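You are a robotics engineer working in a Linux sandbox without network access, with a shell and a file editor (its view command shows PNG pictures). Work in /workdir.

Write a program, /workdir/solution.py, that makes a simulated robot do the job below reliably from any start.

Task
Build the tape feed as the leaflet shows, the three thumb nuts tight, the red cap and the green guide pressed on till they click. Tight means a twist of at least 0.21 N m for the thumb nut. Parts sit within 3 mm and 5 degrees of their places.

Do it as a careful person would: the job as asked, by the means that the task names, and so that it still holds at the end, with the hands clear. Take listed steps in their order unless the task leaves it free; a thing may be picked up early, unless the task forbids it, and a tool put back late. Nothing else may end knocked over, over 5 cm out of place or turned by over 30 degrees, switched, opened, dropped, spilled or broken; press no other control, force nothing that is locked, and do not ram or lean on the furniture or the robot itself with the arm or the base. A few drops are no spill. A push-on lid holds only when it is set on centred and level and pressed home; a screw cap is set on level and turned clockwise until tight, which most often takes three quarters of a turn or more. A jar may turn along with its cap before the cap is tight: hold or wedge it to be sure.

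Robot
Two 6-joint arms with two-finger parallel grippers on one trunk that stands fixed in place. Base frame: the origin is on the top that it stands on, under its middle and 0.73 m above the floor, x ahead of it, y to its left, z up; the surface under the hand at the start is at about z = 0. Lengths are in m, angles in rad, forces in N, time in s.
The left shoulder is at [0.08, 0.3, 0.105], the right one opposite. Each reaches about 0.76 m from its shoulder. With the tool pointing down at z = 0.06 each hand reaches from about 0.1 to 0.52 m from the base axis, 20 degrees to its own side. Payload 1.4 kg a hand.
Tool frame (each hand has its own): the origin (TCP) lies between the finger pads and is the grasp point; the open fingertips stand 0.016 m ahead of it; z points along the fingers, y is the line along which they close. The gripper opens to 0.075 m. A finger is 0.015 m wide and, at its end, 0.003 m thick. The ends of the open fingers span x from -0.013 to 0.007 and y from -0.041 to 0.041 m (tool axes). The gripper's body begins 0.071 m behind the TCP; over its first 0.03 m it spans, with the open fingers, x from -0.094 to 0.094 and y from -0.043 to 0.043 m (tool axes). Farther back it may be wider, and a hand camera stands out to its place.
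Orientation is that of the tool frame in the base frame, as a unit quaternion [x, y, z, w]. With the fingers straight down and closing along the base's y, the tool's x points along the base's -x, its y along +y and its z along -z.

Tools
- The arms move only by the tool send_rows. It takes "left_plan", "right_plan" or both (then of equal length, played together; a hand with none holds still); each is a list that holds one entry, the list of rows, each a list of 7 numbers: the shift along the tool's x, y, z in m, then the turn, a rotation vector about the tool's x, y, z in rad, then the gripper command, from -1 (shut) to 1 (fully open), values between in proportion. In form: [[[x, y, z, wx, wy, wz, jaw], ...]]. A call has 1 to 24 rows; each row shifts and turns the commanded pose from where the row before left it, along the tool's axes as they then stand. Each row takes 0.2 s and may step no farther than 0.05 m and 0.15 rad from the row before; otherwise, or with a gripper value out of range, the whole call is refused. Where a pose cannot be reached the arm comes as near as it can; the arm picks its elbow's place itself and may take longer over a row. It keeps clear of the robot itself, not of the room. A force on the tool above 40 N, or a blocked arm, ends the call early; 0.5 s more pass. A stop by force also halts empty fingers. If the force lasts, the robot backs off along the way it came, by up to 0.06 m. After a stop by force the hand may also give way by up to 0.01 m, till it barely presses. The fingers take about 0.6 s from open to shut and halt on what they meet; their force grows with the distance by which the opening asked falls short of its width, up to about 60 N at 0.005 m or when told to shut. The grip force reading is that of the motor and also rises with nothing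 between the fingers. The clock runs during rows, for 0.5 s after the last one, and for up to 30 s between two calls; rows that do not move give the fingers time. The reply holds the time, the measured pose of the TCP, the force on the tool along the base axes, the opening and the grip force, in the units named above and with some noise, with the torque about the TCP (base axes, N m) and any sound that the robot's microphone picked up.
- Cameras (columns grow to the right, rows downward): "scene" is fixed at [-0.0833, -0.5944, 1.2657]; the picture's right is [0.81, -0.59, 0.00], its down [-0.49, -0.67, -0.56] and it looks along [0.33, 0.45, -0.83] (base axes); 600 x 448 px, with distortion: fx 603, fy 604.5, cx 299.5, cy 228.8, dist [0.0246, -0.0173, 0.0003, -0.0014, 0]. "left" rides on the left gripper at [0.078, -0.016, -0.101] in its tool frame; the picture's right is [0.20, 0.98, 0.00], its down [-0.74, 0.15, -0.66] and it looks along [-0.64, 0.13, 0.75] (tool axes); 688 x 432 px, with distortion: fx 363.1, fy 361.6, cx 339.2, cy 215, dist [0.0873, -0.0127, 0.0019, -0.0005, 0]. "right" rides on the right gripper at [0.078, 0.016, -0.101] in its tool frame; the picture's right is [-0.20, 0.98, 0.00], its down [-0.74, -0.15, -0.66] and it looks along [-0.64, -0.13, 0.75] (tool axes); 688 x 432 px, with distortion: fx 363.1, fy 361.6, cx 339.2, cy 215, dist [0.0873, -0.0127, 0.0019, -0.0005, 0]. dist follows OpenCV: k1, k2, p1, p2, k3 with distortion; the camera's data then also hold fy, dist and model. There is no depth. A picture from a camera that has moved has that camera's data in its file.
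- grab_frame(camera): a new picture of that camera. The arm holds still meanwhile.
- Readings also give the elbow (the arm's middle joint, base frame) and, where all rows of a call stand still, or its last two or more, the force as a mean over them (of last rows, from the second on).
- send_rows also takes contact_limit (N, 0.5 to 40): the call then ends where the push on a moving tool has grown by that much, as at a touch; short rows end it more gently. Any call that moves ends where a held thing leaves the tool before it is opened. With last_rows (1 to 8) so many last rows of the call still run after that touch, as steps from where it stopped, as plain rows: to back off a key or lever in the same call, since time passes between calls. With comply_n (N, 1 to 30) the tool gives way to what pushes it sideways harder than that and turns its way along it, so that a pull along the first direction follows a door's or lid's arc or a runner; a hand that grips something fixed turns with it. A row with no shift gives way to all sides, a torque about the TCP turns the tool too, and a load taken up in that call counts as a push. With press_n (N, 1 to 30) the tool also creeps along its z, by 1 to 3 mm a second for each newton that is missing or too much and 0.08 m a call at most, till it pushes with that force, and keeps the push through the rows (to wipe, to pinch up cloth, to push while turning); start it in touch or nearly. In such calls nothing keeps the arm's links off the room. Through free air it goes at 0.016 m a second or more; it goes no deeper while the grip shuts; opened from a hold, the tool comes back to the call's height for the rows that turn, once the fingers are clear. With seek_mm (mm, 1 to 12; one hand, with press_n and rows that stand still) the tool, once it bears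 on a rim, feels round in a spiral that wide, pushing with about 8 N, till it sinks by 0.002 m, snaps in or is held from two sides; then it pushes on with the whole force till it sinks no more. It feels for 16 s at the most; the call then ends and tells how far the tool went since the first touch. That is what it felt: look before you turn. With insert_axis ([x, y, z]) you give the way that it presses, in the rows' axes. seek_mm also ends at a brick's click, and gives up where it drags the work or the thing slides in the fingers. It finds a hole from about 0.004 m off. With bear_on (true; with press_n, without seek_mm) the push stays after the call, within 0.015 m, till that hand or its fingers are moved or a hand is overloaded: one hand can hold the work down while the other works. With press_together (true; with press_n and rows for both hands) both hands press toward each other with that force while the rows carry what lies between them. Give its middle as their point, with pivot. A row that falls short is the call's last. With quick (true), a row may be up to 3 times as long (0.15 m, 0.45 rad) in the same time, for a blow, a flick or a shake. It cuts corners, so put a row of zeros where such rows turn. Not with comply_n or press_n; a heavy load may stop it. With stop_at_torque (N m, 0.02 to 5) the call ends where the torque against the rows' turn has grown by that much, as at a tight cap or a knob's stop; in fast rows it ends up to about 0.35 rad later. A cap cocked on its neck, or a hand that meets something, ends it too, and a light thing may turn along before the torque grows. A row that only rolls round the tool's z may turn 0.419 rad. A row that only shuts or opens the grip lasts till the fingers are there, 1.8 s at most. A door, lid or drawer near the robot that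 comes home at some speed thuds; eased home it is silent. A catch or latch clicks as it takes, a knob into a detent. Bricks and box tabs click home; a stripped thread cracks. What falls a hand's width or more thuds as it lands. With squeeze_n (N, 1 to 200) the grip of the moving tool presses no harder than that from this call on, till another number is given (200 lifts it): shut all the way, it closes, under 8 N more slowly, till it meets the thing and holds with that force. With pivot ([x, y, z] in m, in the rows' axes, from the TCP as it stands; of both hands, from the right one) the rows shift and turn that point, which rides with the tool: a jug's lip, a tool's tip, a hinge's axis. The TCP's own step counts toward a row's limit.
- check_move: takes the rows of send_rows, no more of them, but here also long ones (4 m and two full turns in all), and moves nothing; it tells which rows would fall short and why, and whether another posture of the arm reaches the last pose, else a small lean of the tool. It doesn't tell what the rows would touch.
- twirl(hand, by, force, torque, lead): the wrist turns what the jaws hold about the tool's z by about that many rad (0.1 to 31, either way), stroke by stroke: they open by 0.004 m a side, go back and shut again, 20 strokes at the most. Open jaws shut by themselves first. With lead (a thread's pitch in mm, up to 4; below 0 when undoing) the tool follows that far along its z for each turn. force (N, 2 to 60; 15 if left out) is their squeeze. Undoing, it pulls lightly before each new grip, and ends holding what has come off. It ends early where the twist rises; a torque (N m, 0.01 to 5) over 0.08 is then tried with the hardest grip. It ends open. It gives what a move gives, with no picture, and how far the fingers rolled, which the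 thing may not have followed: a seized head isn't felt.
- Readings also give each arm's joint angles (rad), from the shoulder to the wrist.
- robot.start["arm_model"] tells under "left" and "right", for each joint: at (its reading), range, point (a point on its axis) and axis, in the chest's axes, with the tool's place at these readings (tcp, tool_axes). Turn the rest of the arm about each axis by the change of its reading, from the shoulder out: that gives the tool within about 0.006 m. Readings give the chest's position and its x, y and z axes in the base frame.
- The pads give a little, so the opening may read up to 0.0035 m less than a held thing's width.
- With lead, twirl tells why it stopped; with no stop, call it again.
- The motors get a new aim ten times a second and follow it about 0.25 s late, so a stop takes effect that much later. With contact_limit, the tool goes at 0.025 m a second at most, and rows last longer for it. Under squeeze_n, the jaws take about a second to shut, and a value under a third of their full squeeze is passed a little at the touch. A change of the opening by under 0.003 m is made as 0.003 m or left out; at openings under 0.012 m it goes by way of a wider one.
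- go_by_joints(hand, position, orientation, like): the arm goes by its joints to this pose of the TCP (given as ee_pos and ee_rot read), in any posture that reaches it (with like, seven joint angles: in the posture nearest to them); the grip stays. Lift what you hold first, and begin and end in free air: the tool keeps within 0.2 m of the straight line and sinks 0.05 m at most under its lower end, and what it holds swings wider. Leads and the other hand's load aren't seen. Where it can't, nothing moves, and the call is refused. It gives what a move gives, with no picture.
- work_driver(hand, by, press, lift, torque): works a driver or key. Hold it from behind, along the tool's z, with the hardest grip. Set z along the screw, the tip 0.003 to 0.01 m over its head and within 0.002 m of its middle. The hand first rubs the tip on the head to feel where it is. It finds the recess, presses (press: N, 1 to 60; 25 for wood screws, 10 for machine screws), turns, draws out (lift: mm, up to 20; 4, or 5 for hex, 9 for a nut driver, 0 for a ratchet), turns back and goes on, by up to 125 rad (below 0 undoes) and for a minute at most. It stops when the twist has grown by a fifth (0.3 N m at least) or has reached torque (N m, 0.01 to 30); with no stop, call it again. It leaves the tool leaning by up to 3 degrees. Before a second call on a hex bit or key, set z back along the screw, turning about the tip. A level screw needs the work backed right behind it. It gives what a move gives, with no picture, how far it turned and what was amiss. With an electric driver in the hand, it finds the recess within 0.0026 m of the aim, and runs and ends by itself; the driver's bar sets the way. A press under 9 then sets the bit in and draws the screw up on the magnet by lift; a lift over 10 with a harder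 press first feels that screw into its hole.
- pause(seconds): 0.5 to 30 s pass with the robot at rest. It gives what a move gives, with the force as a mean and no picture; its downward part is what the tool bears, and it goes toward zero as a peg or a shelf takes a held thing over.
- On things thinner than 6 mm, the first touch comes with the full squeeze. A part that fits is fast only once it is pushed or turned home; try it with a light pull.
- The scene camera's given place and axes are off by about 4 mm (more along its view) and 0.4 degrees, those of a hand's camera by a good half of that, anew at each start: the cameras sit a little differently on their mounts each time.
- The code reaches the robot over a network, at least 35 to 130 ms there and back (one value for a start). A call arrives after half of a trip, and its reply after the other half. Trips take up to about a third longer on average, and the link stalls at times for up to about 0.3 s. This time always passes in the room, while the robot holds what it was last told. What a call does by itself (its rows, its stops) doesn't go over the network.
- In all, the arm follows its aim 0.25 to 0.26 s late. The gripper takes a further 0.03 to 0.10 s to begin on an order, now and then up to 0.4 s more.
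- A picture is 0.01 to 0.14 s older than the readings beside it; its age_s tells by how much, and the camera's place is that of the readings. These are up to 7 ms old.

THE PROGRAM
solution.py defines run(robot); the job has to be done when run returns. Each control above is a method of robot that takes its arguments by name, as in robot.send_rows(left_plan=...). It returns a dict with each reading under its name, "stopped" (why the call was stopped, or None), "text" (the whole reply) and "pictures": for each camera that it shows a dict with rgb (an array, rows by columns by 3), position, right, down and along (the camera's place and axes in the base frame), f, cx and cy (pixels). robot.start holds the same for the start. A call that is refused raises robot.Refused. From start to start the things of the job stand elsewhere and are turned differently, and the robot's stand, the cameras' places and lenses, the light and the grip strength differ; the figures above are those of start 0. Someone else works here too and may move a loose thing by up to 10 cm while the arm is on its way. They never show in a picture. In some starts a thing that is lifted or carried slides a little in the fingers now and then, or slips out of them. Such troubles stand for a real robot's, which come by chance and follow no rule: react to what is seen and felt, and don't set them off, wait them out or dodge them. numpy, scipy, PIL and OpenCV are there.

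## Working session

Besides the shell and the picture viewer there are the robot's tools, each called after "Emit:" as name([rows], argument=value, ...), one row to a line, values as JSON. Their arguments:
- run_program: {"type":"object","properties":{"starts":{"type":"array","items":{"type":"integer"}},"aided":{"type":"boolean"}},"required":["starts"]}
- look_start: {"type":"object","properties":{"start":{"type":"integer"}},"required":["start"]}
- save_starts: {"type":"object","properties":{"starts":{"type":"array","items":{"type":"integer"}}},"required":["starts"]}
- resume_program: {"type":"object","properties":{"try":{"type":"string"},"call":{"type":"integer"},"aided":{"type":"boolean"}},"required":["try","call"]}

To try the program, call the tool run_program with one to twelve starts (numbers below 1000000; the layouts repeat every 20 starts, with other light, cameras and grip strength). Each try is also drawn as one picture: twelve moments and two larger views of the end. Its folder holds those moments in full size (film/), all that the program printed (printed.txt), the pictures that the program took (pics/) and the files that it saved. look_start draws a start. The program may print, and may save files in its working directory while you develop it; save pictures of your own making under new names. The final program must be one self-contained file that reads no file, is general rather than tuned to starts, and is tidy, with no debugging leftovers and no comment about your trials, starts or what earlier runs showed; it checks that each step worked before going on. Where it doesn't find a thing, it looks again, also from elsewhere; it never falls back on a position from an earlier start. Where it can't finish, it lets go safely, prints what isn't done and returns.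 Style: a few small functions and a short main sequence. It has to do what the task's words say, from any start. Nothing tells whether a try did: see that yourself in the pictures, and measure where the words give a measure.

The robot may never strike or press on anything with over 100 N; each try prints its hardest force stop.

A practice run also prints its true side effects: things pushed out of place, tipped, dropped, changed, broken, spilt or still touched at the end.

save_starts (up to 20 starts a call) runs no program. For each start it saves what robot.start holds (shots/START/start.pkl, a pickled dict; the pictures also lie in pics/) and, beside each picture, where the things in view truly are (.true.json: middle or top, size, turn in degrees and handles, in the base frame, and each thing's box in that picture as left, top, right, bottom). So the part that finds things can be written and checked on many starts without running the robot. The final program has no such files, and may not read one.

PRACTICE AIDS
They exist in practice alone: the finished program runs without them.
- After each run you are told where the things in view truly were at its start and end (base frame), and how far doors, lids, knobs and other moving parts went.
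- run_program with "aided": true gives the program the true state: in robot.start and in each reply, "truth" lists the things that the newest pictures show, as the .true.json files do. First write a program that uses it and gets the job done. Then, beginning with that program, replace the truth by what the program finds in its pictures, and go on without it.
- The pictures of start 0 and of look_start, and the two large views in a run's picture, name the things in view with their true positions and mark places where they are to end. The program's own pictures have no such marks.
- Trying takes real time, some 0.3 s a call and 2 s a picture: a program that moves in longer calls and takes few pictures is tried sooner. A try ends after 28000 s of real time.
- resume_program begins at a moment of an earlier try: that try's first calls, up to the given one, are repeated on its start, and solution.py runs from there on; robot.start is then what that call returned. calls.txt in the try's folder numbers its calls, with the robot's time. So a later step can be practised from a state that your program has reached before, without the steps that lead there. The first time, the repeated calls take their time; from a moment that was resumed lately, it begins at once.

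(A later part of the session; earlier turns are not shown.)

Emit:
run_program(starts=[0], aided=true)

```text
start 0: the program ran to its end; ended at 20 s after 32 calls; force stops 0; side effects: none; picture: runs/003_start0/film.png
truly, at the start (base frame, m): brake ring middle [0.475, 0.297, 0.014], turned -73.0 degrees; reel platter middle [0.32, 0.415, 0.019], turned -90.0 degrees; small tape reel middle [0.362, 0.579, 0.019], turned -178.0 degrees; reel cover middle [0.465, 0.415, 0.024], turned -90.0 degrees; brass spacer middle [0.446, -0.04, 0.014], turned 127.0 degrees; guide roller middle [0.481, -0.354, 0.014], turned -169.0 degrees; brass spacer middle [0.488, 0.249, 0.014], turned -165.0 degrees; brass spacer middle [0.435, 0.115, 0.014], turned 95.0 degrees; guide roller middle [0.252, -0.081, 0.022], turned -139.0 degrees; pillar sleeve middle [0.224, -0.153, 0.007], turned -90.0 degrees; pillar sleeve middle [0.473, -0.116, 0.034], turned -153.0 degrees; roller bridge middle [0.42, -0.17, 0.029], turned -90.0 degrees; thumb nut middle [0.445, 0.055, 0.016], turned 163.0 degrees; thumb nut middle [0.496, 0.103, 0.016], turned 152.0 degrees; thumb nut middle [0.484, 0.515, 0.016], turned -12.0 degrees; oil cap middle [0.325, -0.286, 0.017], turned 46.0 degrees
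truly, at the end (base frame, m): reel platter middle [0.32, 0.415, 0.019], turned -90.0 degrees; small tape reel middle [0.362, 0.579, 0.019], turned -178.0 degrees; reel cover middle [0.465, 0.415, 0.024], turned -90.0 degrees; brass spacer middle [0.446, -0.04, 0.014], turned 127.0 degrees; guide roller middle [0.481, -0.354, 0.014], turned -169.0 degrees; brass spacer middle [0.435, 0.115, 0.014], turned 95.0 degrees; guide roller middle [0.252, -0.081, 0.022], turned -139.0 degrees; pillar sleeve middle [0.224, -0.153, 0.007], turned -90.0 degrees; pillar sleeve middle [0.473, -0.116, 0.034], turned -153.0 degrees; roller bridge middle [0.42, -0.17, 0.029], turned -90.0 degrees; thumb nut middle [0.445, 0.055, 0.016], turned 163.0 degrees; thumb nut middle [0.496, 0.103, 0.016], turned 152.0 degrees; thumb nut middle [0.484, 0.515, 0.016], turned -12.0 degrees; oil cap middle [0.325, -0.286, 0.017], turned 46.0 degrees; tape guide middle [0.38, -0.309, 0.018], turned 179.0 degrees; tape feed board middle [0.388, 0.145, 0.014], turned -90.0 degrees
eft hand would fall short': 'row 1 (row 1: joint 4 at its end (1 is at the shoulder); short by 0.381 m and 0.0 rad; no clear posture reaches the last pose from here)', 'truth': [{'name': 'brake ring', 'centre': [0.475, 0.297, 0.014], 'size': [0.038, 0.038, 0.01], 'yaw': -73.0, 'tilt': 0, 'foot_top_z': [0.009, 0.019]}, {'name': 'reel platter', 'centre': [0.32, 0.415, 0.019], 'size': [0.116, 0.116, 0.019], 'yaw': -90.0, 'tilt': 0, 'foot_top_z': [0.009, 0.028]}, {'name': 'small tape reel', 'centre': [0.362, 0.579, 0.019], 'size': [0.1, 0.1, 0.019], 'yaw': -178.0, 'tilt': 0, 'foot_top_z': [0.009, 0.028]}, {'name': 'reel cover', 'centre': [0.465, 0.415, 0.024], 'size': [0.104, 0.104, 0.029], 'yaw': -90.0, 'tilt': 0, 'foot_top_z':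 [0.009, 0.038]}, {'name': 'brass spacer', 'centre': [0.446, -0.04, 0.014], 'size': [0.018, 0.018, 0.01], 'yaw': 127.0, 'tilt': 0, 'foot_top_z': [0.009, 0.02]}, {'name': 'guide roller', 'centre': [0.481, -0.354, 0.014], 'size': [0.03, 0.029, 0.026], 'yaw': -169.0, 'tilt': 90, 'foot_top_z': [-0.004, 0.033]}, {'name': 'brass spacer', 'centre': [0.488, 0.249, 0.014], 'size': [0.018, 0.018, 0.01], 'yaw': -165.0, 'tilt': 0, 'foot_top_z': [0.009, 0.02]}, {'name': 'brass spacer', 'centre': [0.435, 0.115, 0.014], 'size': [0.018, 0.018, 0.01], 'yaw': 95.0, 'tilt': 0, 'foot_top_z': [0.009, 0.02]}, {'name': 'guide roller', 'centre': [0.252, -0.081, 0.022], 'size': [0.03, 0.029, 0.026], 'yaw': -139.0, 'tilt': 0, 'foot_top_z': [0.009, 0.035]}, {'name': 'pillar sleeve', 'centre': [0.224, -0.153, 0.007], 'size': [0.016, 0.016, 0.038], 'yaw': -90.0, 'tilt': 90, 'foot_top_z': [-0.003, 0.018]}, {'name': 'pillar sleeve', 'centre': [0.473, -0.116, 0.034], 'size': [0.016, 0.016, 0.038], 'yaw': -153.0, 'tilt': 0, 'foot_top_z': [0.015, 0.053]}, {'name': 'roller bridge', 'centre': [0.42, -0.17, 0.029], 'size': [0.168, 0.044, 0.008], 'yaw': -90.0, 'tilt': 0, 'foot_top_z': [0.025, 0.033]}, {'name': 'thumb nut', 'centre': [0.445, 0.055, 0.016], 'size': [0.029, 0.029, 0.014], 'yaw': 163.0, 'tilt': 0, 'foot_top_z': [0.009, 0.023]}, {'name': 'thumb nut', 'centre': [0.496, 0.103, 0.016], 'size': [0.029, 0.029, 0.014], 'yaw': 152.0, 'tilt': 0, 'foot_top_z': [0.009, 0.023]}, {'name': 'thumb nut', 'centre': [0.484, 0.515, 0.016], 'size': [0.029, 0.029, 0.014], 'yaw': -12.0, 'tilt': 0, 'foot_top_z': [0.009, 0.023]}, {'name': 'oil cap', 'centre': [0.325, -0.286, 0.017], 'size': [0.016, 0.016, 0.016], 'yaw': 46.0, 'tilt': 0, 'foot_top_z': [0.009, 0.025]}], 'pictures': {}}
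```

```bash
cd /workdir; cut -c1-420 runs/003_start0/printed.txt | head -70; ls runs/003_start0 runs/003_start0/pics runs/003_start0/film
```

```text
['Refused', '_answer', '_n', 'start']
[{'name': 'brake ring', 'centre': [0.475, 0.297, 0.014], 'size': [0.038, 0.038, 0.01], 'yaw': -73.0, 'tilt': 0, 'foot_top_z': [0.009, 0.019]}, {'name': 'reel platter', 'centre': [0.32, 0.415, 0.019], 'size': [0.116, 0.116, 0.019], 'yaw': -90.0, 'tilt': 0, 'foot_top_z': [0.009, 0.028]}, {'name': 'small tape reel', 'centre': [0.362, 0.579, 0.019], 'size': [0.1, 0.1, 0.019], 'yaw': -178.0, 'tilt': 0, 'foot_top_z': [0.00
1.1 [0.4219, 0.1194, 0.1987] [0.001, 0.955, -0.001, 0.298] [2.2, -1.8, 1.6] [0.536, 0.188, 0.0, 1.384, 1.03, 1.862, 0.45] None []
dict_keys(['stopped', 'text', 'taken', 'truth', 'pictures'])
2.1 [0.4514, 0.1989, 0.1995] [-0.001, 0.924, 0.0, 0.382] [2.2, -1.5, 1.8] [0.319, 0.003, 0.0, 1.676, 0.707, 1.794, 0.232] None []
dict_keys(['stopped', 'text', 'taken', 'truth', 'pictures'])
3.1 [0.4489, 0.0815, 0.2012] [0.001, 0.924, -0.003, 0.382] [-2.6, 2.3, -2.1] [0.623, 0.22, 0.0, 1.412, 0.826, 1.99, 0.471] None []
dict_keys(['stopped', 'text', 'taken', 'truth', 'pictures'])
4.2 [0.4491, -0.019, 0.2031] [0.0, 0.924, -0.004, 0.382] [-3.4, 4.0, -2.7] [0.81, 0.552, 0.0, 0.925, 1.058, 2.1, 0.639] None []
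dict_keys(['stopped', 'text', 'taken', 'truth', 'pictures'])
5.5 [0.4518, 0.1995, 0.1088] [-0.002, 0.967, 0.002, 0.256] [2.7, -1.8, 1.5] [0.283, 0.211, 0.0, 1.693, 0.738, 1.714, 0.25] None []
dict_keys(['stopped', 'text', 'taken', 'truth', 'pictures'])
6.5 [0.4487, 0.0807, 0.1114] [0.003, 0.966, -0.004, 0.259] [-3.1, 2.2, -1.7] [0.565, 0.396, 0.0, 1.433, 0.853, 1.836, 0.499] None []
dict_keys(['stopped', 'text', 'taken', 'truth', 'pictures'])
7.6 [0.4492, -0.0197, 0.1134] [0.002, 0.966, -0.005, 0.259] [-3.6, 3.1, -1.8] [0.745, 0.7, 0.0, 0.949, 1.082, 1.909, 0.672] None []
dict_keys(['stopped', 'text', 'taken', 'truth', 'pictures'])
refused it found no way there; nothing moved
taken
8.7 [0.449, -0.02, 0.1135] [0.002, 0.966, -0.005, 0.259] [-2.1, 2.8, -1.5] [0.747, 0.7, 0.0, 0.949, 1.082, 1.909, 0.672] None []
t: 8.7
left_ee_pos: [0.449, -0.02, 0.1135]
left_ee_rot: [0.002, 0.966, -0.005, 0.259]
left_wrist_force: [-2.1, 2.8, -1.5]
left_mean force: [-2.43, 2.65, -1.16]
left_torque: [-0.03, -0.02, -0.05]
left_width: 0.0749
left_grip_force: 0.1
left_joint angles: [0.747, 0.7, 0.0, 0.949, 1.082, 1.909, 0.672]
left_elbow: [0.1999, 0.1709, 0.3069]
right_ee_pos: [0.3979, -0.2966, 0.1205]
right_ee_rot: [0.0, 1.0, 0.002, -0.013]
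right_wrist_force: [-0.4, 0.3, -0.1]
right_mean force: [0.13, -0.03, -0.11]
right_torque: [0.01, -0.01, 0.0]
right_width: 0.0749
right_grip_force: 0.1
right_joint angles: [0.007, 0.457, 0.0, 1.283, 1.426, 1.567, 0.007]
right_elbow: [0.197, -0.2989, 0.342]
left joints allow a turn about the tool's z of: [2.793, -1.396]
chest position: [-0.0001, -0.0001, 0.1051]
chest axes: [[1.0, 0.0, 0.0], [0.0, 1.0, 0.0], [0.0, 0.0, 1.0]]
9.6 [0.449, -0.0201, 0.1135] [0.002, 0.966, -0.005, 0.26] [-2.5, 2.1, -1.0] [0.747, 0.7, 0.0, 0.949, 1.082, 1.909, 0.672] None []
10.6 [0.449, -0.0201, 0.1135] [0.002, 0.966, -0.005, 0.26] [-2.9, 2.7, -0.9] [0.747, 0.7, 0.0, 0.949, 1.082, 1.909, 0.672] None []
11.5 [0.449, -0.0201, 0.1135] [0.002, 0.966, -0.005, 0.26] [-2.8, 2.1, -0.8] [0.747, 0.7, 0.0, 0.949, 1.082, 1.909, 0.672] None []
12.2 [0.4497, -0.0192, 0.1135] [0.002, 0.966, -0.005, 0.26] [2.4, -2.5, 0.8] [0.745, 0.7, 0.0, 0.951, 1.08, 1.909, 0.67] None []
13.0 [0.449, -0.0177, 0.1108] [0.002, 0.967, -0.003, 0.256] [1.4, -2.4, 1.6] [0.744, 0.698, 0.0, 0.962, 1.08, 1.909, 0.67] None []
13.7 [0.4486, -0.0168, 0.1087] [0.002, 0.967, 0.0, 0.255] [1.3, -2.1, 1.1] [0.744, 0.698, 0.0, 0.969, 1.079, 1.909, 0.67] None []
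14.4 [0.4486, -0.0142, 0.105] [0.001, 0.968, 0.003, 0.252] [2.0, -0.8, 0.2] [0.738, 0.698, 0.0, 0.983, 1.072, 1.909, 0.668] None []
15.2 [0.4486, -0.0121, 0.1043] [0.001, 0.968, 0.003, 0.252] [1.9, -1.4, 1.3] [0.737, 0.689, 0.0, 1.0, 1.063, 1.909, 0.667] None []
15.9 [0.4482, -0.0103, 0.1046] [0.001, 0.968, 0.003, 0.252] [1.3, -3.0, 1.5] [0.733, 0.682, 0.0, 1.011, 1.059, 1.909, 0.665] None []
16.7 [0.4477, -0.0112, 0.1044] [0.001, 0.968, 0.003, 0.252] [-1.4, 1.0, -1.4] [0.737, 0.684, 0.0, 1.009, 1.059, 1.909, 0.665] None []
17.4 [0.4486, -0.0128, 0.1079] [0.001, 0.967, 0.0, 0.255] [-1.3, 1.7, -1.6] [0.737, 0.684, 0.0, 0.997, 1.063, 1.909, 0.665] None []
18.1 [0.4491, -0.0143, 0.1103] [0.001, 0.966, -0.002, 0.258] [-1.7, 1.7, -1.7] [0.738, 0.684, 0.0, 0.988, 1.065, 1.909, 0.665] None []
18.9 [0.45, -0.0155, 0.1128] [0.001, 0.966, -0.003, 0.26] [-2.1, 1.5, -0.6] [0.738, 0.688, 0.0, 0.974, 1.072, 1.909, 0.667] None []
19.6 [0.4505, -0.017, 0.1127] [0.001, 0.966, -0.004, 0.259] [-1.6, 3.5, -2.4] [0.74, 0.696, 0.0, 0.96, 1.077, 1.909, 0.668] None []
20.4 [0.4498, -0.0189, 0.1125] [0.0, 0.966, -0.004, 0.259] [-1.0, 3.3, -0.9] [0.744, 0.7, 0.0, 0.953, 1.08, 1.909, 0.672] None []
{'stopped': None, 'text': 'left hand would fall short: row 1 (row 1: joint 4 at its end (1 is at the shoulder); short by 0.381 m and 0.0 rad; no clear posture reaches the last pose from here)', 'left hand would fall short': 'row 1 (row 1: joint 4 at its end (1 is at the shoulder); short by 0.381 m and 0.0 rad; no clear posture reaches the last pose from here)', 'truth': [{'name': 'brake ring', 'centre': [0.475, 0.297
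runs/003_start0:
calls.txt
film
film.png
pics
printed.txt
solution.py

runs/003_start0/film:
00_0s.png
01_0s.png
02_6s.png
03_6s.png
04_6s.png
05_11s.png
06_11s.png
07_16s.png
08_16s.png
09_16s.png
10_20s.png
11_20s.png

runs/003_start0/pics:
000_left.json
000_left.png
000_right.json
000_right.png
000_scene.json
000_scene.png
002_left.json
002_left.png
004_left.json
004_left.png
006_left.json
006_left.png
008_left.json
008_left.png
011_left.json
011_left.png
013_left.json
013_left.png
015_left.json
015_left.png
```

View /workdir/runs/003_start0/film.png

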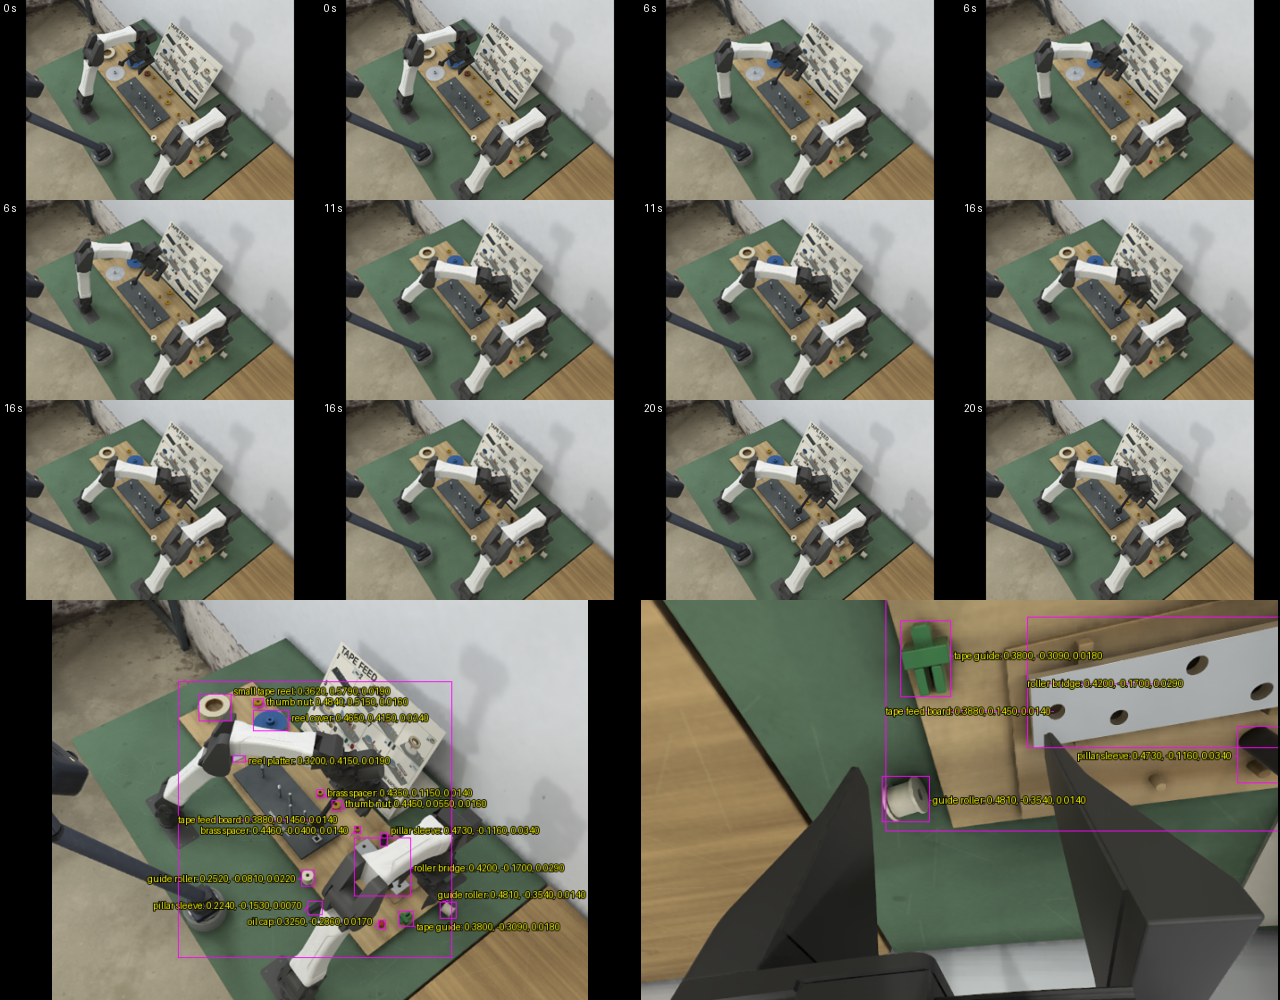

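```bash
cd /workdir; python3 - <<'E'
import cv2,numpy as np
ims=[cv2.imread(f'runs/003_start0/pics/{n:03d}_left.png')[::-1,::-1] for n in (2,4,6,8,11,13,15)]
ims.append(ims[0]*0)
cv2.imwrite('tmp/a.png',np.vstack([np.hstack(ims[i:i+2]) for i in (0,2,4,6)]))
E
```

```text
(no output)
```

View /workdir/tmp/a.png

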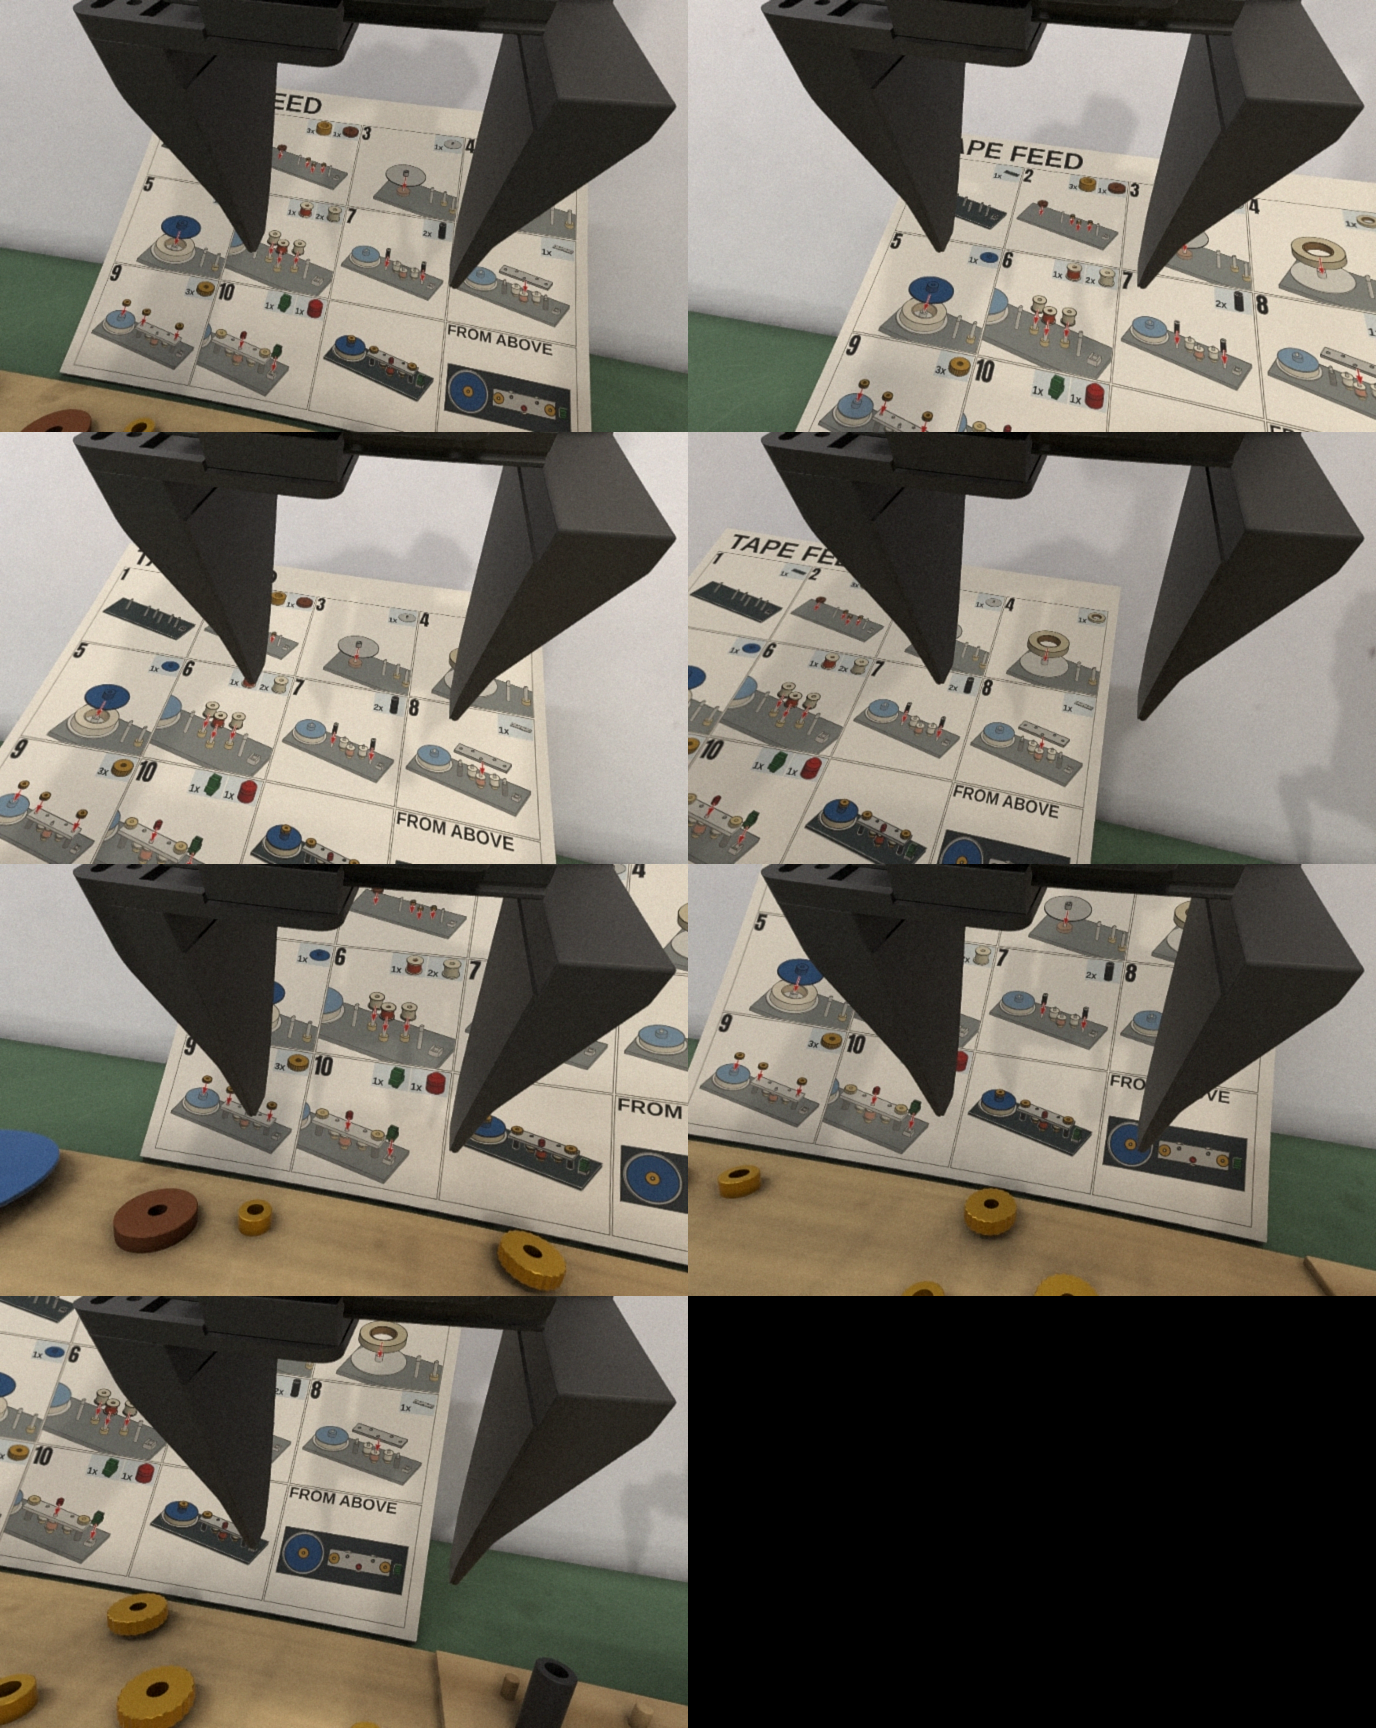

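```bash
cd /workdir; python3 - <<'E'
import cv2,numpy as np
def g(n,x0,y0,x1,y1):
    im=cv2.imread(f'runs/003_start0/pics/{n:03d}_left.png')[::-1,::-1]
    return cv2.resize(np.ascontiguousarray(im[y0:y1,x0:x1]),(600,450),interpolation=cv2.INTER_CUBIC)
a=[g(11,300,80,460,200),g(11,290,195,450,315),g(15,270,195,420,307),g(13,270,205,410,310),g(4,320,160,450,257),g(4,170,235,310,340)]
cv2.imwrite('tmp/a.png',np.vstack([np.hstack(a[:3]),np.hstack(a[3:])]))
E
```

```text
(no output)
```

View /workdir/tmp/a.png

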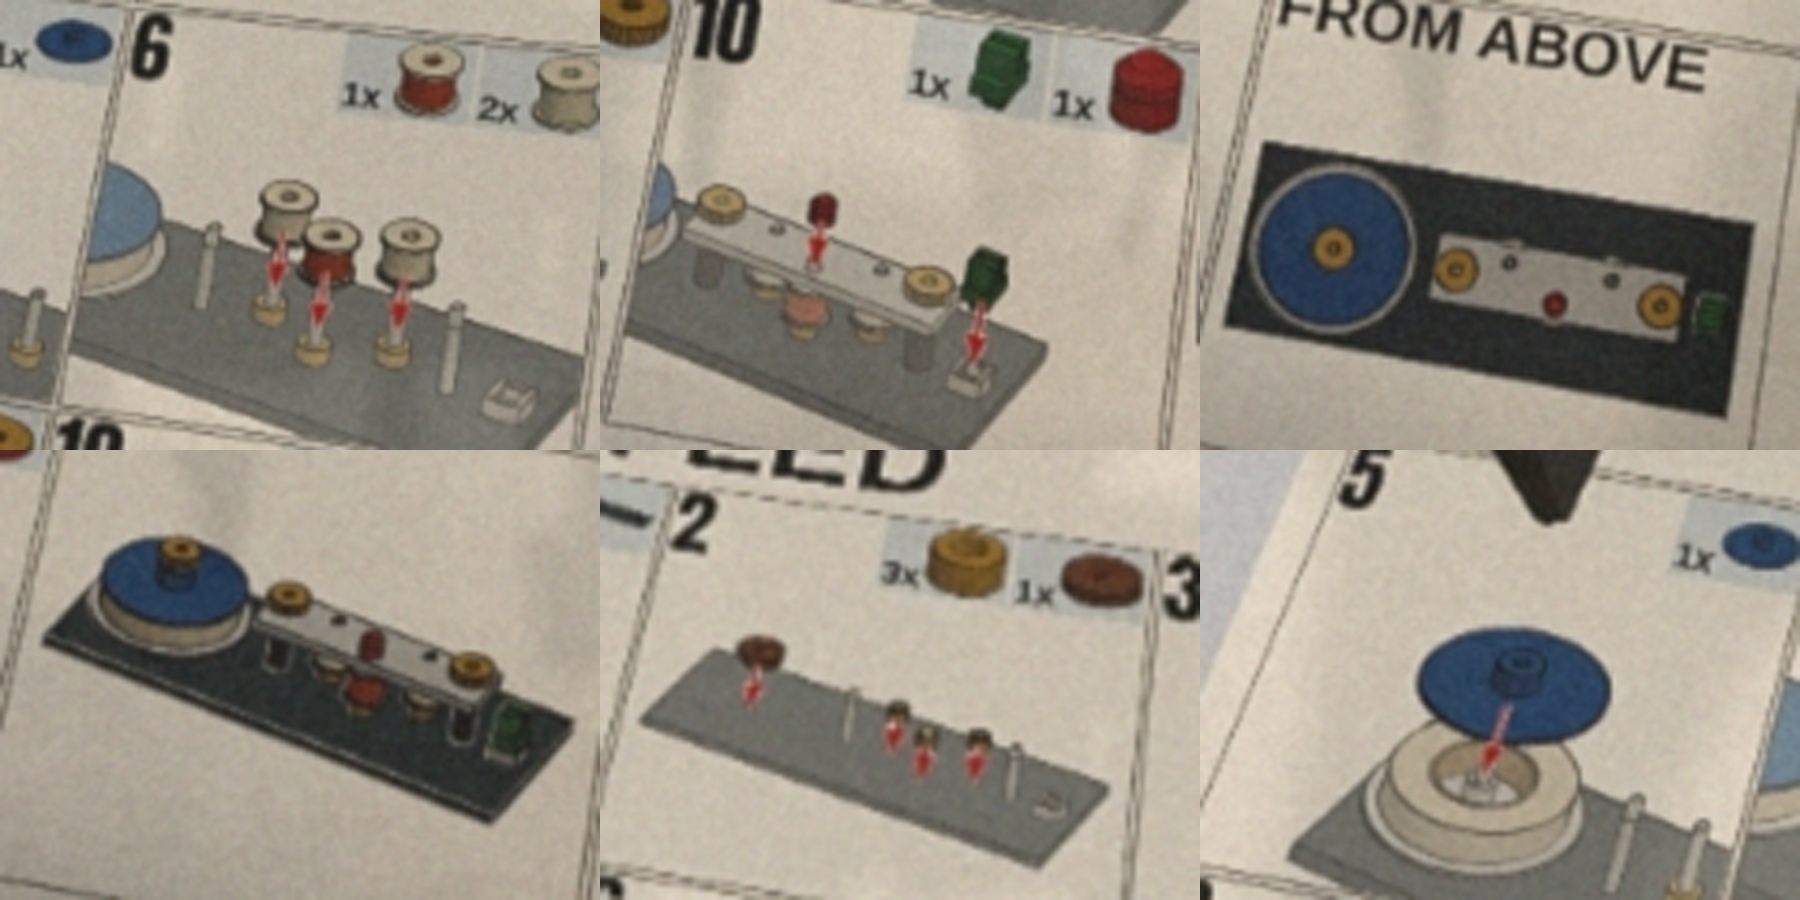

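```bash
cd /workdir
mkdir -p dev; cat > dev/kin.py <<'E'
import numpy as np, pickle
from scipy.spatial.transform import Rotation as Rot
JOINTS=[0,1,3,4,5,6]
def pose(R=np.eye(3),p=(0,0,0)):
    T=np.eye(4); T[:3,:3]=R; T[:3,3]=p; return T
def rot(v): return Rot.from_rotvec(v).as_matrix()
def inv(T): return pose(T[:3,:3].T,-T[:3,:3].T@T[:3,3])
def twist(A,B):
    D=inv(A)@B
    return np.r_[D[:3,3],Rot.from_matrix(D[:3,:3]).as_rotvec()]
def tool(p,yaw=0,tilt=0):
    return pose(rot([0,0,yaw])@rot([0,np.pi-tilt,0]),p)
class Kin:
    def __init__(s,start,h):
        m=start['arm_model'][h]; c=np.array(start['chest position'])
        s.q0=np.array(m['at'])[JOINTS]; s.lim=np.array(m['range'])[JOINTS]
        s.pt=np.array(m['point'])[JOINTS]+c; a=np.array(m['axis'])[JOINTS]; s.ax=a/np.linalg.norm(a,axis=1)[:,None]
        s.T0=pose(Rot.from_matrix(np.array(m['tool_axes']).T).as_matrix(),np.array(m['tcp'])+c)
    def fk(s,q,jac=False):
        T=np.eye(4); A=[];P=[]
        for a,p,R in zip(s.ax,s.pt,rot(s.ax*(q-s.q0)[:,None])):
            A.append(T[:3,:3]@a);P.append(T[:3,:3]@p+T[:3,3])
            T=T@pose(R,p-R@p)
        T=T@s.T0
        if jac:
            A=np.array(A);return T,np.vstack([np.cross(A,T[:3,3]-np.array(P)).T,A.T])
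        return T
    def ik(s,T,q=None):
        q=s.q0.copy() if q is None else q.copy()
        for i in range(60):
            F,J=s.fk(q,True)
            e=np.r_[T[:3,3]-F[:3,3],Rot.from_matrix(T[:3,:3]@F[:3,:3].T).as_rotvec()]
            if np.abs(e).max()<1e-6: return q
            d=np.linalg.solve(J.T@J+1e-5*np.eye(6),J.T@e); d*=min(1,0.4/np.abs(d).max())
            q=np.clip(q+d,s.lim[:,0],s.lim[:,1])
        return None
class Hand:
    def __init__(s,robot,h):
        s.robot=robot;s.h=h;s.k=Kin(robot.start,h);s.jaw=1;s.log=[];s.read(robot.start);s.cmd=s.T.copy()
    def read(s,r):
        h=s.h; s.r=r; s.T=pose(Rot.from_quat(r[h+'_ee_rot']).as_matrix(),r[h+'_ee_pos']); s.q=np.array(r[h+'_joint angles'])[JOINTS]
    def rec(s,tag):
        s.log.append(dict(tag=tag,cmd=s.cmd.copy(),r={k:v for k,v in s.r.items() if k not in('pictures',)}))
    def go(s,T):
        s.read(s.robot.go_by_joints(hand=s.h,position=list(T[:3,3]),orientation=list(Rot.from_matrix(T[:3,:3]).as_quat()))); s.cmd=T.copy(); s.rec('go')
    def path(s,Ts,hold=0,**kw):
        rows=[]
        for T in Ts:
            A=s.cmd; w=twist(A,T); n=int(max(np.linalg.norm(w[:3])/0.04,np.linalg.norm(w[3:])/0.13))+1
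            for i in range(1,n+1):
                B=A@pose(rot(w[3:]*i/n),w[:3]*i/n); rows.append([*map(float,twist(s.cmd,B)),s.jaw]); s.cmd=B
        rows+=[[0,0,0,0,0,0,s.jaw]]*hold
        for i in range(0,len(rows),24): s.read(s.robot.send_rows(**{s.h+'_plan':[rows[i:i+24]]},**kw))
        s.rec('rows')
    def pic(s,cam=None):
        cam=cam or s.h
        r=s.robot.grab_frame(camera=cam); p=r['pictures'][cam]; s.log[-1].setdefault('pics',[]).append((cam,p)); s.log[-1]['truth']=r.get('truth'); return p
E
cat > dev/e1.py <<'E'
def run(robot):
    import time
    t0=time.time()
    rng=np.random.default_rng(0); D=np.radians
    L=Hand(robot,'left');R=Hand(robot,'right')
    for H,sg in((L,1),(R,-1)):
        n=0
        while n<(26 if sg>0 else 14):
            yaw=D(rng.uniform(-110,110)); tilt=D(rng.uniform(-30,25)); z=rng.uniform(0.11,0.2)
            tgt=np.array([0.33,rng.uniform(-0.02,0.25) if sg>0 else rng.uniform(-0.04,0.08),0.03])
            T=tool(tgt,yaw,tilt); d=T[:3,:3]@np.array([-0.75,0,0.66]); c=tgt-d*((z+0.07-0.03)/-d[2])
            T[:3,3]=c-T[:3,:3]@np.array([0.078,0,-0.101])
            if T[2,3]<0.11 or T[0,3]>0.42 or T[0,3]<0.2 or H.k.ik(T) is None: continue
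            try:H.go(T)
            except robot.Refused as e: print(e);continue
            H.path([H.cmd],1); H.pic(); n+=1
        H.go(tool((0.3,0.3*sg,0.15)))
    print(time.time()-t0)
    for H,sg in((L,1),(R,-1)):
        H.go(tool((0.33,0.1*sg,0.13),-0.5*sg)); q0=H.k.ik(H.cmd,H.q)
        for j in range(6):
            for d in [4,8,12,16,24,32,28,24,20,16,8,0]:
                q=q0.copy();q[j]+=d*0.001*(1 if j<3 else 2)*(-1 if j==3 else 1); H.path([H.k.fk(q)])
        for i in range(30):
            H.path([H.k.fk(q0+rng.normal(size=6)*rng.choice([0.005,0.02]))])
        H.go(tool((0.3,0.3*sg,0.15)))
    print(time.time()-t0)
    pickle.dump((L.log,R.log),open('log.pkl','wb'))
E
cat dev/kin.py dev/e1.py > solution.py
```

```text
(no output)
```

Emit:
run_program(starts=[0])

```text
start 0: the program ran to its end; ended at 256 s after 330 calls; force stops 0; side effects: none; picture: runs/004_start0/film.png
truly, at the start (base frame, m): brake ring middle [0.475, 0.297, 0.014], turned -73.0 degrees; reel platter middle [0.32, 0.415, 0.019], turned -90.0 degrees; small tape reel middle [0.362, 0.579, 0.019], turned -178.0 degrees; reel cover middle [0.465, 0.415, 0.024], turned -90.0 degrees; brass spacer middle [0.446, -0.04, 0.014], turned 127.0 degrees; guide roller middle [0.481, -0.354, 0.014], turned -169.0 degrees; brass spacer middle [0.488, 0.249, 0.014], turned -165.0 degrees; brass spacer middle [0.435, 0.115, 0.014], turned 95.0 degrees; guide roller middle [0.252, -0.081, 0.022], turned -139.0 degrees; pillar sleeve middle [0.224, -0.153, 0.007], turned -90.0 degrees; pillar sleeve middle [0.473, -0.116, 0.034], turned -153.0 degrees; roller bridge middle [0.42, -0.17, 0.029], turned -90.0 degrees; thumb nut middle [0.445, 0.055, 0.016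], turned 163.0 degrees; thumb nut middle [0.496, 0.103, 0.016], turned 152.0 degrees; thumb nut middle [0.484, 0.515, 0.016], turned -12.0 degrees; oil cap middle [0.325, -0.286, 0.017], turned 46.0 degrees
truly, at the end (base frame, m): brake ring middle [0.475, 0.297, 0.014], turned -73.0 degrees; reel platter middle [0.32, 0.415, 0.019], turned -90.0 degrees; small tape reel middle [0.362, 0.579, 0.019], turned -178.0 degrees; reel cover middle [0.465, 0.415, 0.024], turned -90.0 degrees; brass spacer middle [0.446, -0.04, 0.014], turned 127.0 degrees; guide roller middle [0.481, -0.354, 0.014], turned -169.0 degrees; brass spacer middle [0.488, 0.249, 0.014], turned -165.0 degrees; rubber roller middle [0.363, -0.145, 0.022], turned 94.0 degrees; brass spacer middle [0.435, 0.115, 0.014], turned 95.0 degrees; guide roller middle [0.252, -0.081, 0.022], turned -139.0 degrees; pillar sleeve middle [0.224, -0.153, 0.007], turned -90.0 degrees; pillar sleeve middle [0.473, -0.116, 0.034], turned -153.0 degrees; roller bridge middle [0.42, -0.17, 0.029], turned -90.0 degrees; thumb nut middle [0.445, 0.055, 0.016], turned 163.0 degrees; thumb nut middle [0.496, 0.103, 0.016], turned 152.0 degrees; oil cap middle [0.325, -0.286, 0.017], turned 46.0 degrees
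84.85499954223633
172.20668053627014
```

```bash
cd /workdir; ls runs; ls runs/004*; cat runs/004*/printed.txt
```

```text
002_start1
003_start0
004_start0
calls.txt
film
film.png
log.pkl
pics
printed.txt
solution.py
84.85499954223633
172.20668053627014
```

```bash
cd /workdir; cat > dev/mont.py <<'E'
import cv2,numpy as np,sys
def mont(ims,cols,out='/workdir/tmp/a.png',scale=1.0,labels=None):
    ims=[np.ascontiguousarray(i) for i in ims]
    h,w=ims[0].shape[:2]; h=int(h*scale);w=int(w*scale)
    ims=[cv2.resize(i,(w,h),interpolation=cv2.INTER_AREA if scale<1 else cv2.INTER_CUBIC) for i in ims]
    for k,i in enumerate(ims): cv2.putText(i,str(labels[k] if labels else k),(3,16),0,0.55,(0,255,255),1,cv2.LINE_AA)
    while len(ims)%cols: ims.append(ims[0]*0)
    cv2.imwrite(out,np.vstack([np.hstack(ims[i:i+cols]) for i in range(0,len(ims),cols)]))
if __name__=='__main__':
    fs=sys.argv[3:]; mont([cv2.imread(f) for f in fs],int(sys.argv[1]),scale=float(sys.argv[2]),labels=[f.split('/')[-1][:-4] for f in fs])
E
python3 dev/mont.py 4 0.62 $(ls runs/004*/pics/*left.png | sed -n 2,21p)
```

```text
(no output)
```

View /workdir/tmp/a.png

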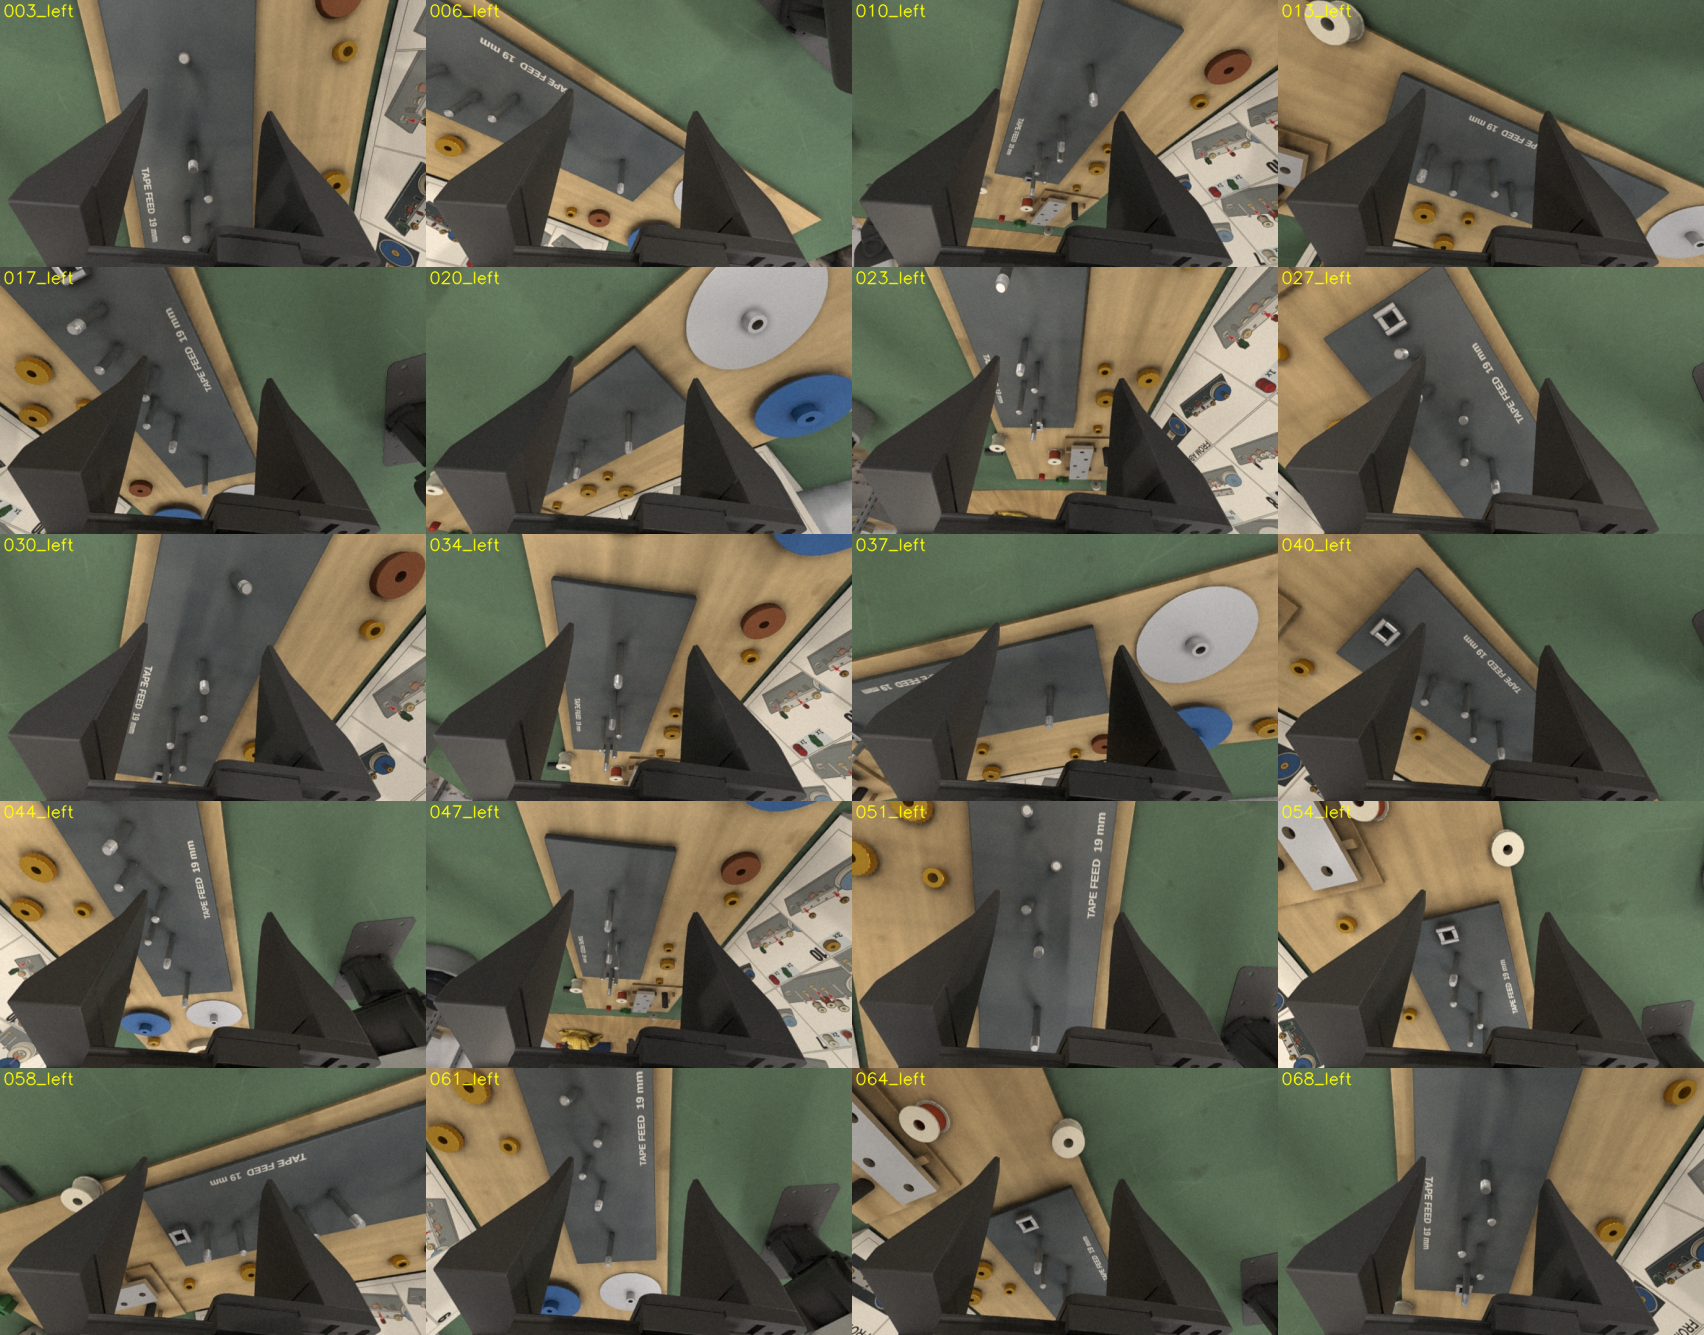

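```bash
cd /workdir; python3 - <<'E'
import cv2,numpy as np,sys
sys.path.insert(0,'dev')
from mont import mont
g=lambda n,x,y,w=230:cv2.imread(f'runs/004_start0/pics/{n:03d}_left.png')[y:y+w*2//3,x:x+w]
mont([g(17,90,40),g(27,130,20),g(13,190,220),g(34,200,180)],2,scale=3.5)
from kin import *
L,R=pickle.load(open('runs/004_start0/log.pkl','rb'))
st=pickle.load(open('shots/0/start.pkl','rb'))
np.set_printoptions(precision=1,suppress=True,linewidth=200)
k=Kin(st,'left')
for e in L[:16:1]:
    r=e['r'];q=np.array(r['left_joint angles'])[JOINTS]; qc=k.ik(e['cmd'],q)
    T=pose(Rot.from_quat(r['left_ee_rot']).as_matrix(),r['left_ee_pos'])
    print(e['tag'],q*100,(qc-q)*1000, twist(k.fk(q),T)*1000)
i0=[i for i,e in enumerate(L) if e['tag']=='go'][-2]
q0=k.ik(L[i0]['cmd'],q)
print(q0)
for j in range(6):
    A=[]
    for e in L[i0+1+12*j:i0+13+12*j]:
        r=e['r'];q=np.array(r['left_joint angles'])[JOINTS]; qc=k.ik(e['cmd'],q)
        A.append([(qc-q0)[j]*1000,(q-q0)[j]*1000])
    print(j,np.round(A).astype(int).T)
E
```

```text
go [  60.6   23.7  172.3  133.3  194.3 -117.1] [ 1.8 -8.2  5.4  4.1  3.7 -3.3] [ 0.  -0.   0.3  2.3  0.6  1.4]
rows [  60.7   23.9  172.3  133.5  194.3 -117.1] [  0.8 -10.2   5.4   2.1   3.7  -3.3] [ 0.1  0.1 -0.1  0.5  0.6  0.9]
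go [ 39.1 -14.  186.1 152.4 146.1  81.9] [-4.8 -8.1  7.8  2.3 -4.5  4.2] [-0.7 -0.3  0.   0.6 -1.   1.1]
rows [ 39.1 -14.  186.1 152.4 146.1  81.9] [-4.8 -8.1  7.8  2.3 -4.5  4.2] [-0.6 -0.3  0.   0.6 -1.   1.1]
go [  12.6  -14.3  187.1  136.7  141.4 -127.6] [-4.7 -4.2  8.6 -6.6 -5.   0.1] [ 0.6 -0.  -0.1  1.1  1.7 -2.7]
rows [  12.6  -14.3  187.1  136.7  141.4 -127.4] [-4.7 -4.2  8.6 -6.6 -5.  -1.9] [ 0.6  0.1 -0.1  1.1  1.7 -0.7]
go [ 74.4  30.4 155.2 139.6 139.3 100.4] [-1.5  8.9 -8.3  3.2 -4.4  2.8] [-0.4  0.1 -0.4  2.3 -0.2  1.9]
rows [ 74.4  30.4 155.2 139.6 139.3 100.2] [-1.5  8.9 -8.3  3.2 -4.4  4.8] [-0.3  0.1 -0.4  2.3 -0.2 -0.1]
go [ 65.8   5.9 178.2 129.9 151.7 163.9] [-1.  -8.6  8.6 -1.7  7.8  7.7] [ 0.3  0.   0.3  0.5 -0.2 -0. ]
rows [ 65.8   5.9 178.2 129.9 151.8 164.2] [-1.  -8.6  8.6 -1.7  6.8  4.7] [-0.1  0.1  0.5  1.5 -0.9  0.3]
go [ -0.3 -21.5 204.4 131.2 157.6 -89.9] [ -8.   -7.3   6.2   5.6  -0.2 -10. ] [ 0.1  0.5 -0.   1.  -0.1 -0. ]
rows [ -0.3 -21.5 204.4 131.2 157.6 -89.9] [ -8.   -7.3   6.2   5.6  -0.2 -10. ] [ 0.1  0.4 -0.   1.  -0.1 -0. ]
go [  26.2   19.5  148.9  143.8  139.8 -149.6] [  0.3  14.2 -14.    7.1  -5.8  -4.9] [ 0.3  0.3  0.2  0.1 -0.6 -1.2]
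rows [  26.2   19.9  148.4  143.8  139.6 -149.6] [ 0.3 10.2 -9.   7.1 -3.8 -4.9] [ 0.5  0.1  0.3  1.   1.5 -1.4]
go [ 40.8  30.9 163.9 135.6 109.4 121. ] [ 4.5  7.9  3.  -1.5 -4.   2.1] [-0.2  0.1  0.3 -0.8  0.2 -1.1]
rows [ 41.   30.9 163.9 135.6 109.4 121. ] [ 2.5  7.9  3.  -1.5 -4.   2.1] [-0.5  0.1  0.1 -0.5 -0.  -0.3]
[0.6 0.4 1.3 1.4 1.6 0.1]
0 [[ 4  8 12 16 24 32 28 24 20 16  8  0]
 [ 4  6  7 13 18 27 27 23 23 20 11  4]]
1 [[ 4  8 12 16 24 32 28 24 20 16  8  0]
 [-3 -3  0  9 11 25 25 25 23 23 19 14]]
2 [[ 4  8 12 16 24 32 28 24 20 16  8  0]
 [ 3  8  8 10 22 29 29 29 27 22 18  4]]
3 [[ -8 -16 -24 -32 -48 -64 -56 -48 -40 -32 -16   0]
 [ -2  -4 -20 -25 -35 -53 -54 -51 -40 -30 -18   1]]
4 [[ 8 16 24 32 48 64 56 48 40 32 16  0]
 [ 3 10 14 26 42 56 57 50 47 42 21  9]]
5 [[ 8 16 24 32 48 64 56 48 40 32 16  0]
 [ 1  8 24 27 45 62 62 57 50 43 24 12]]
```

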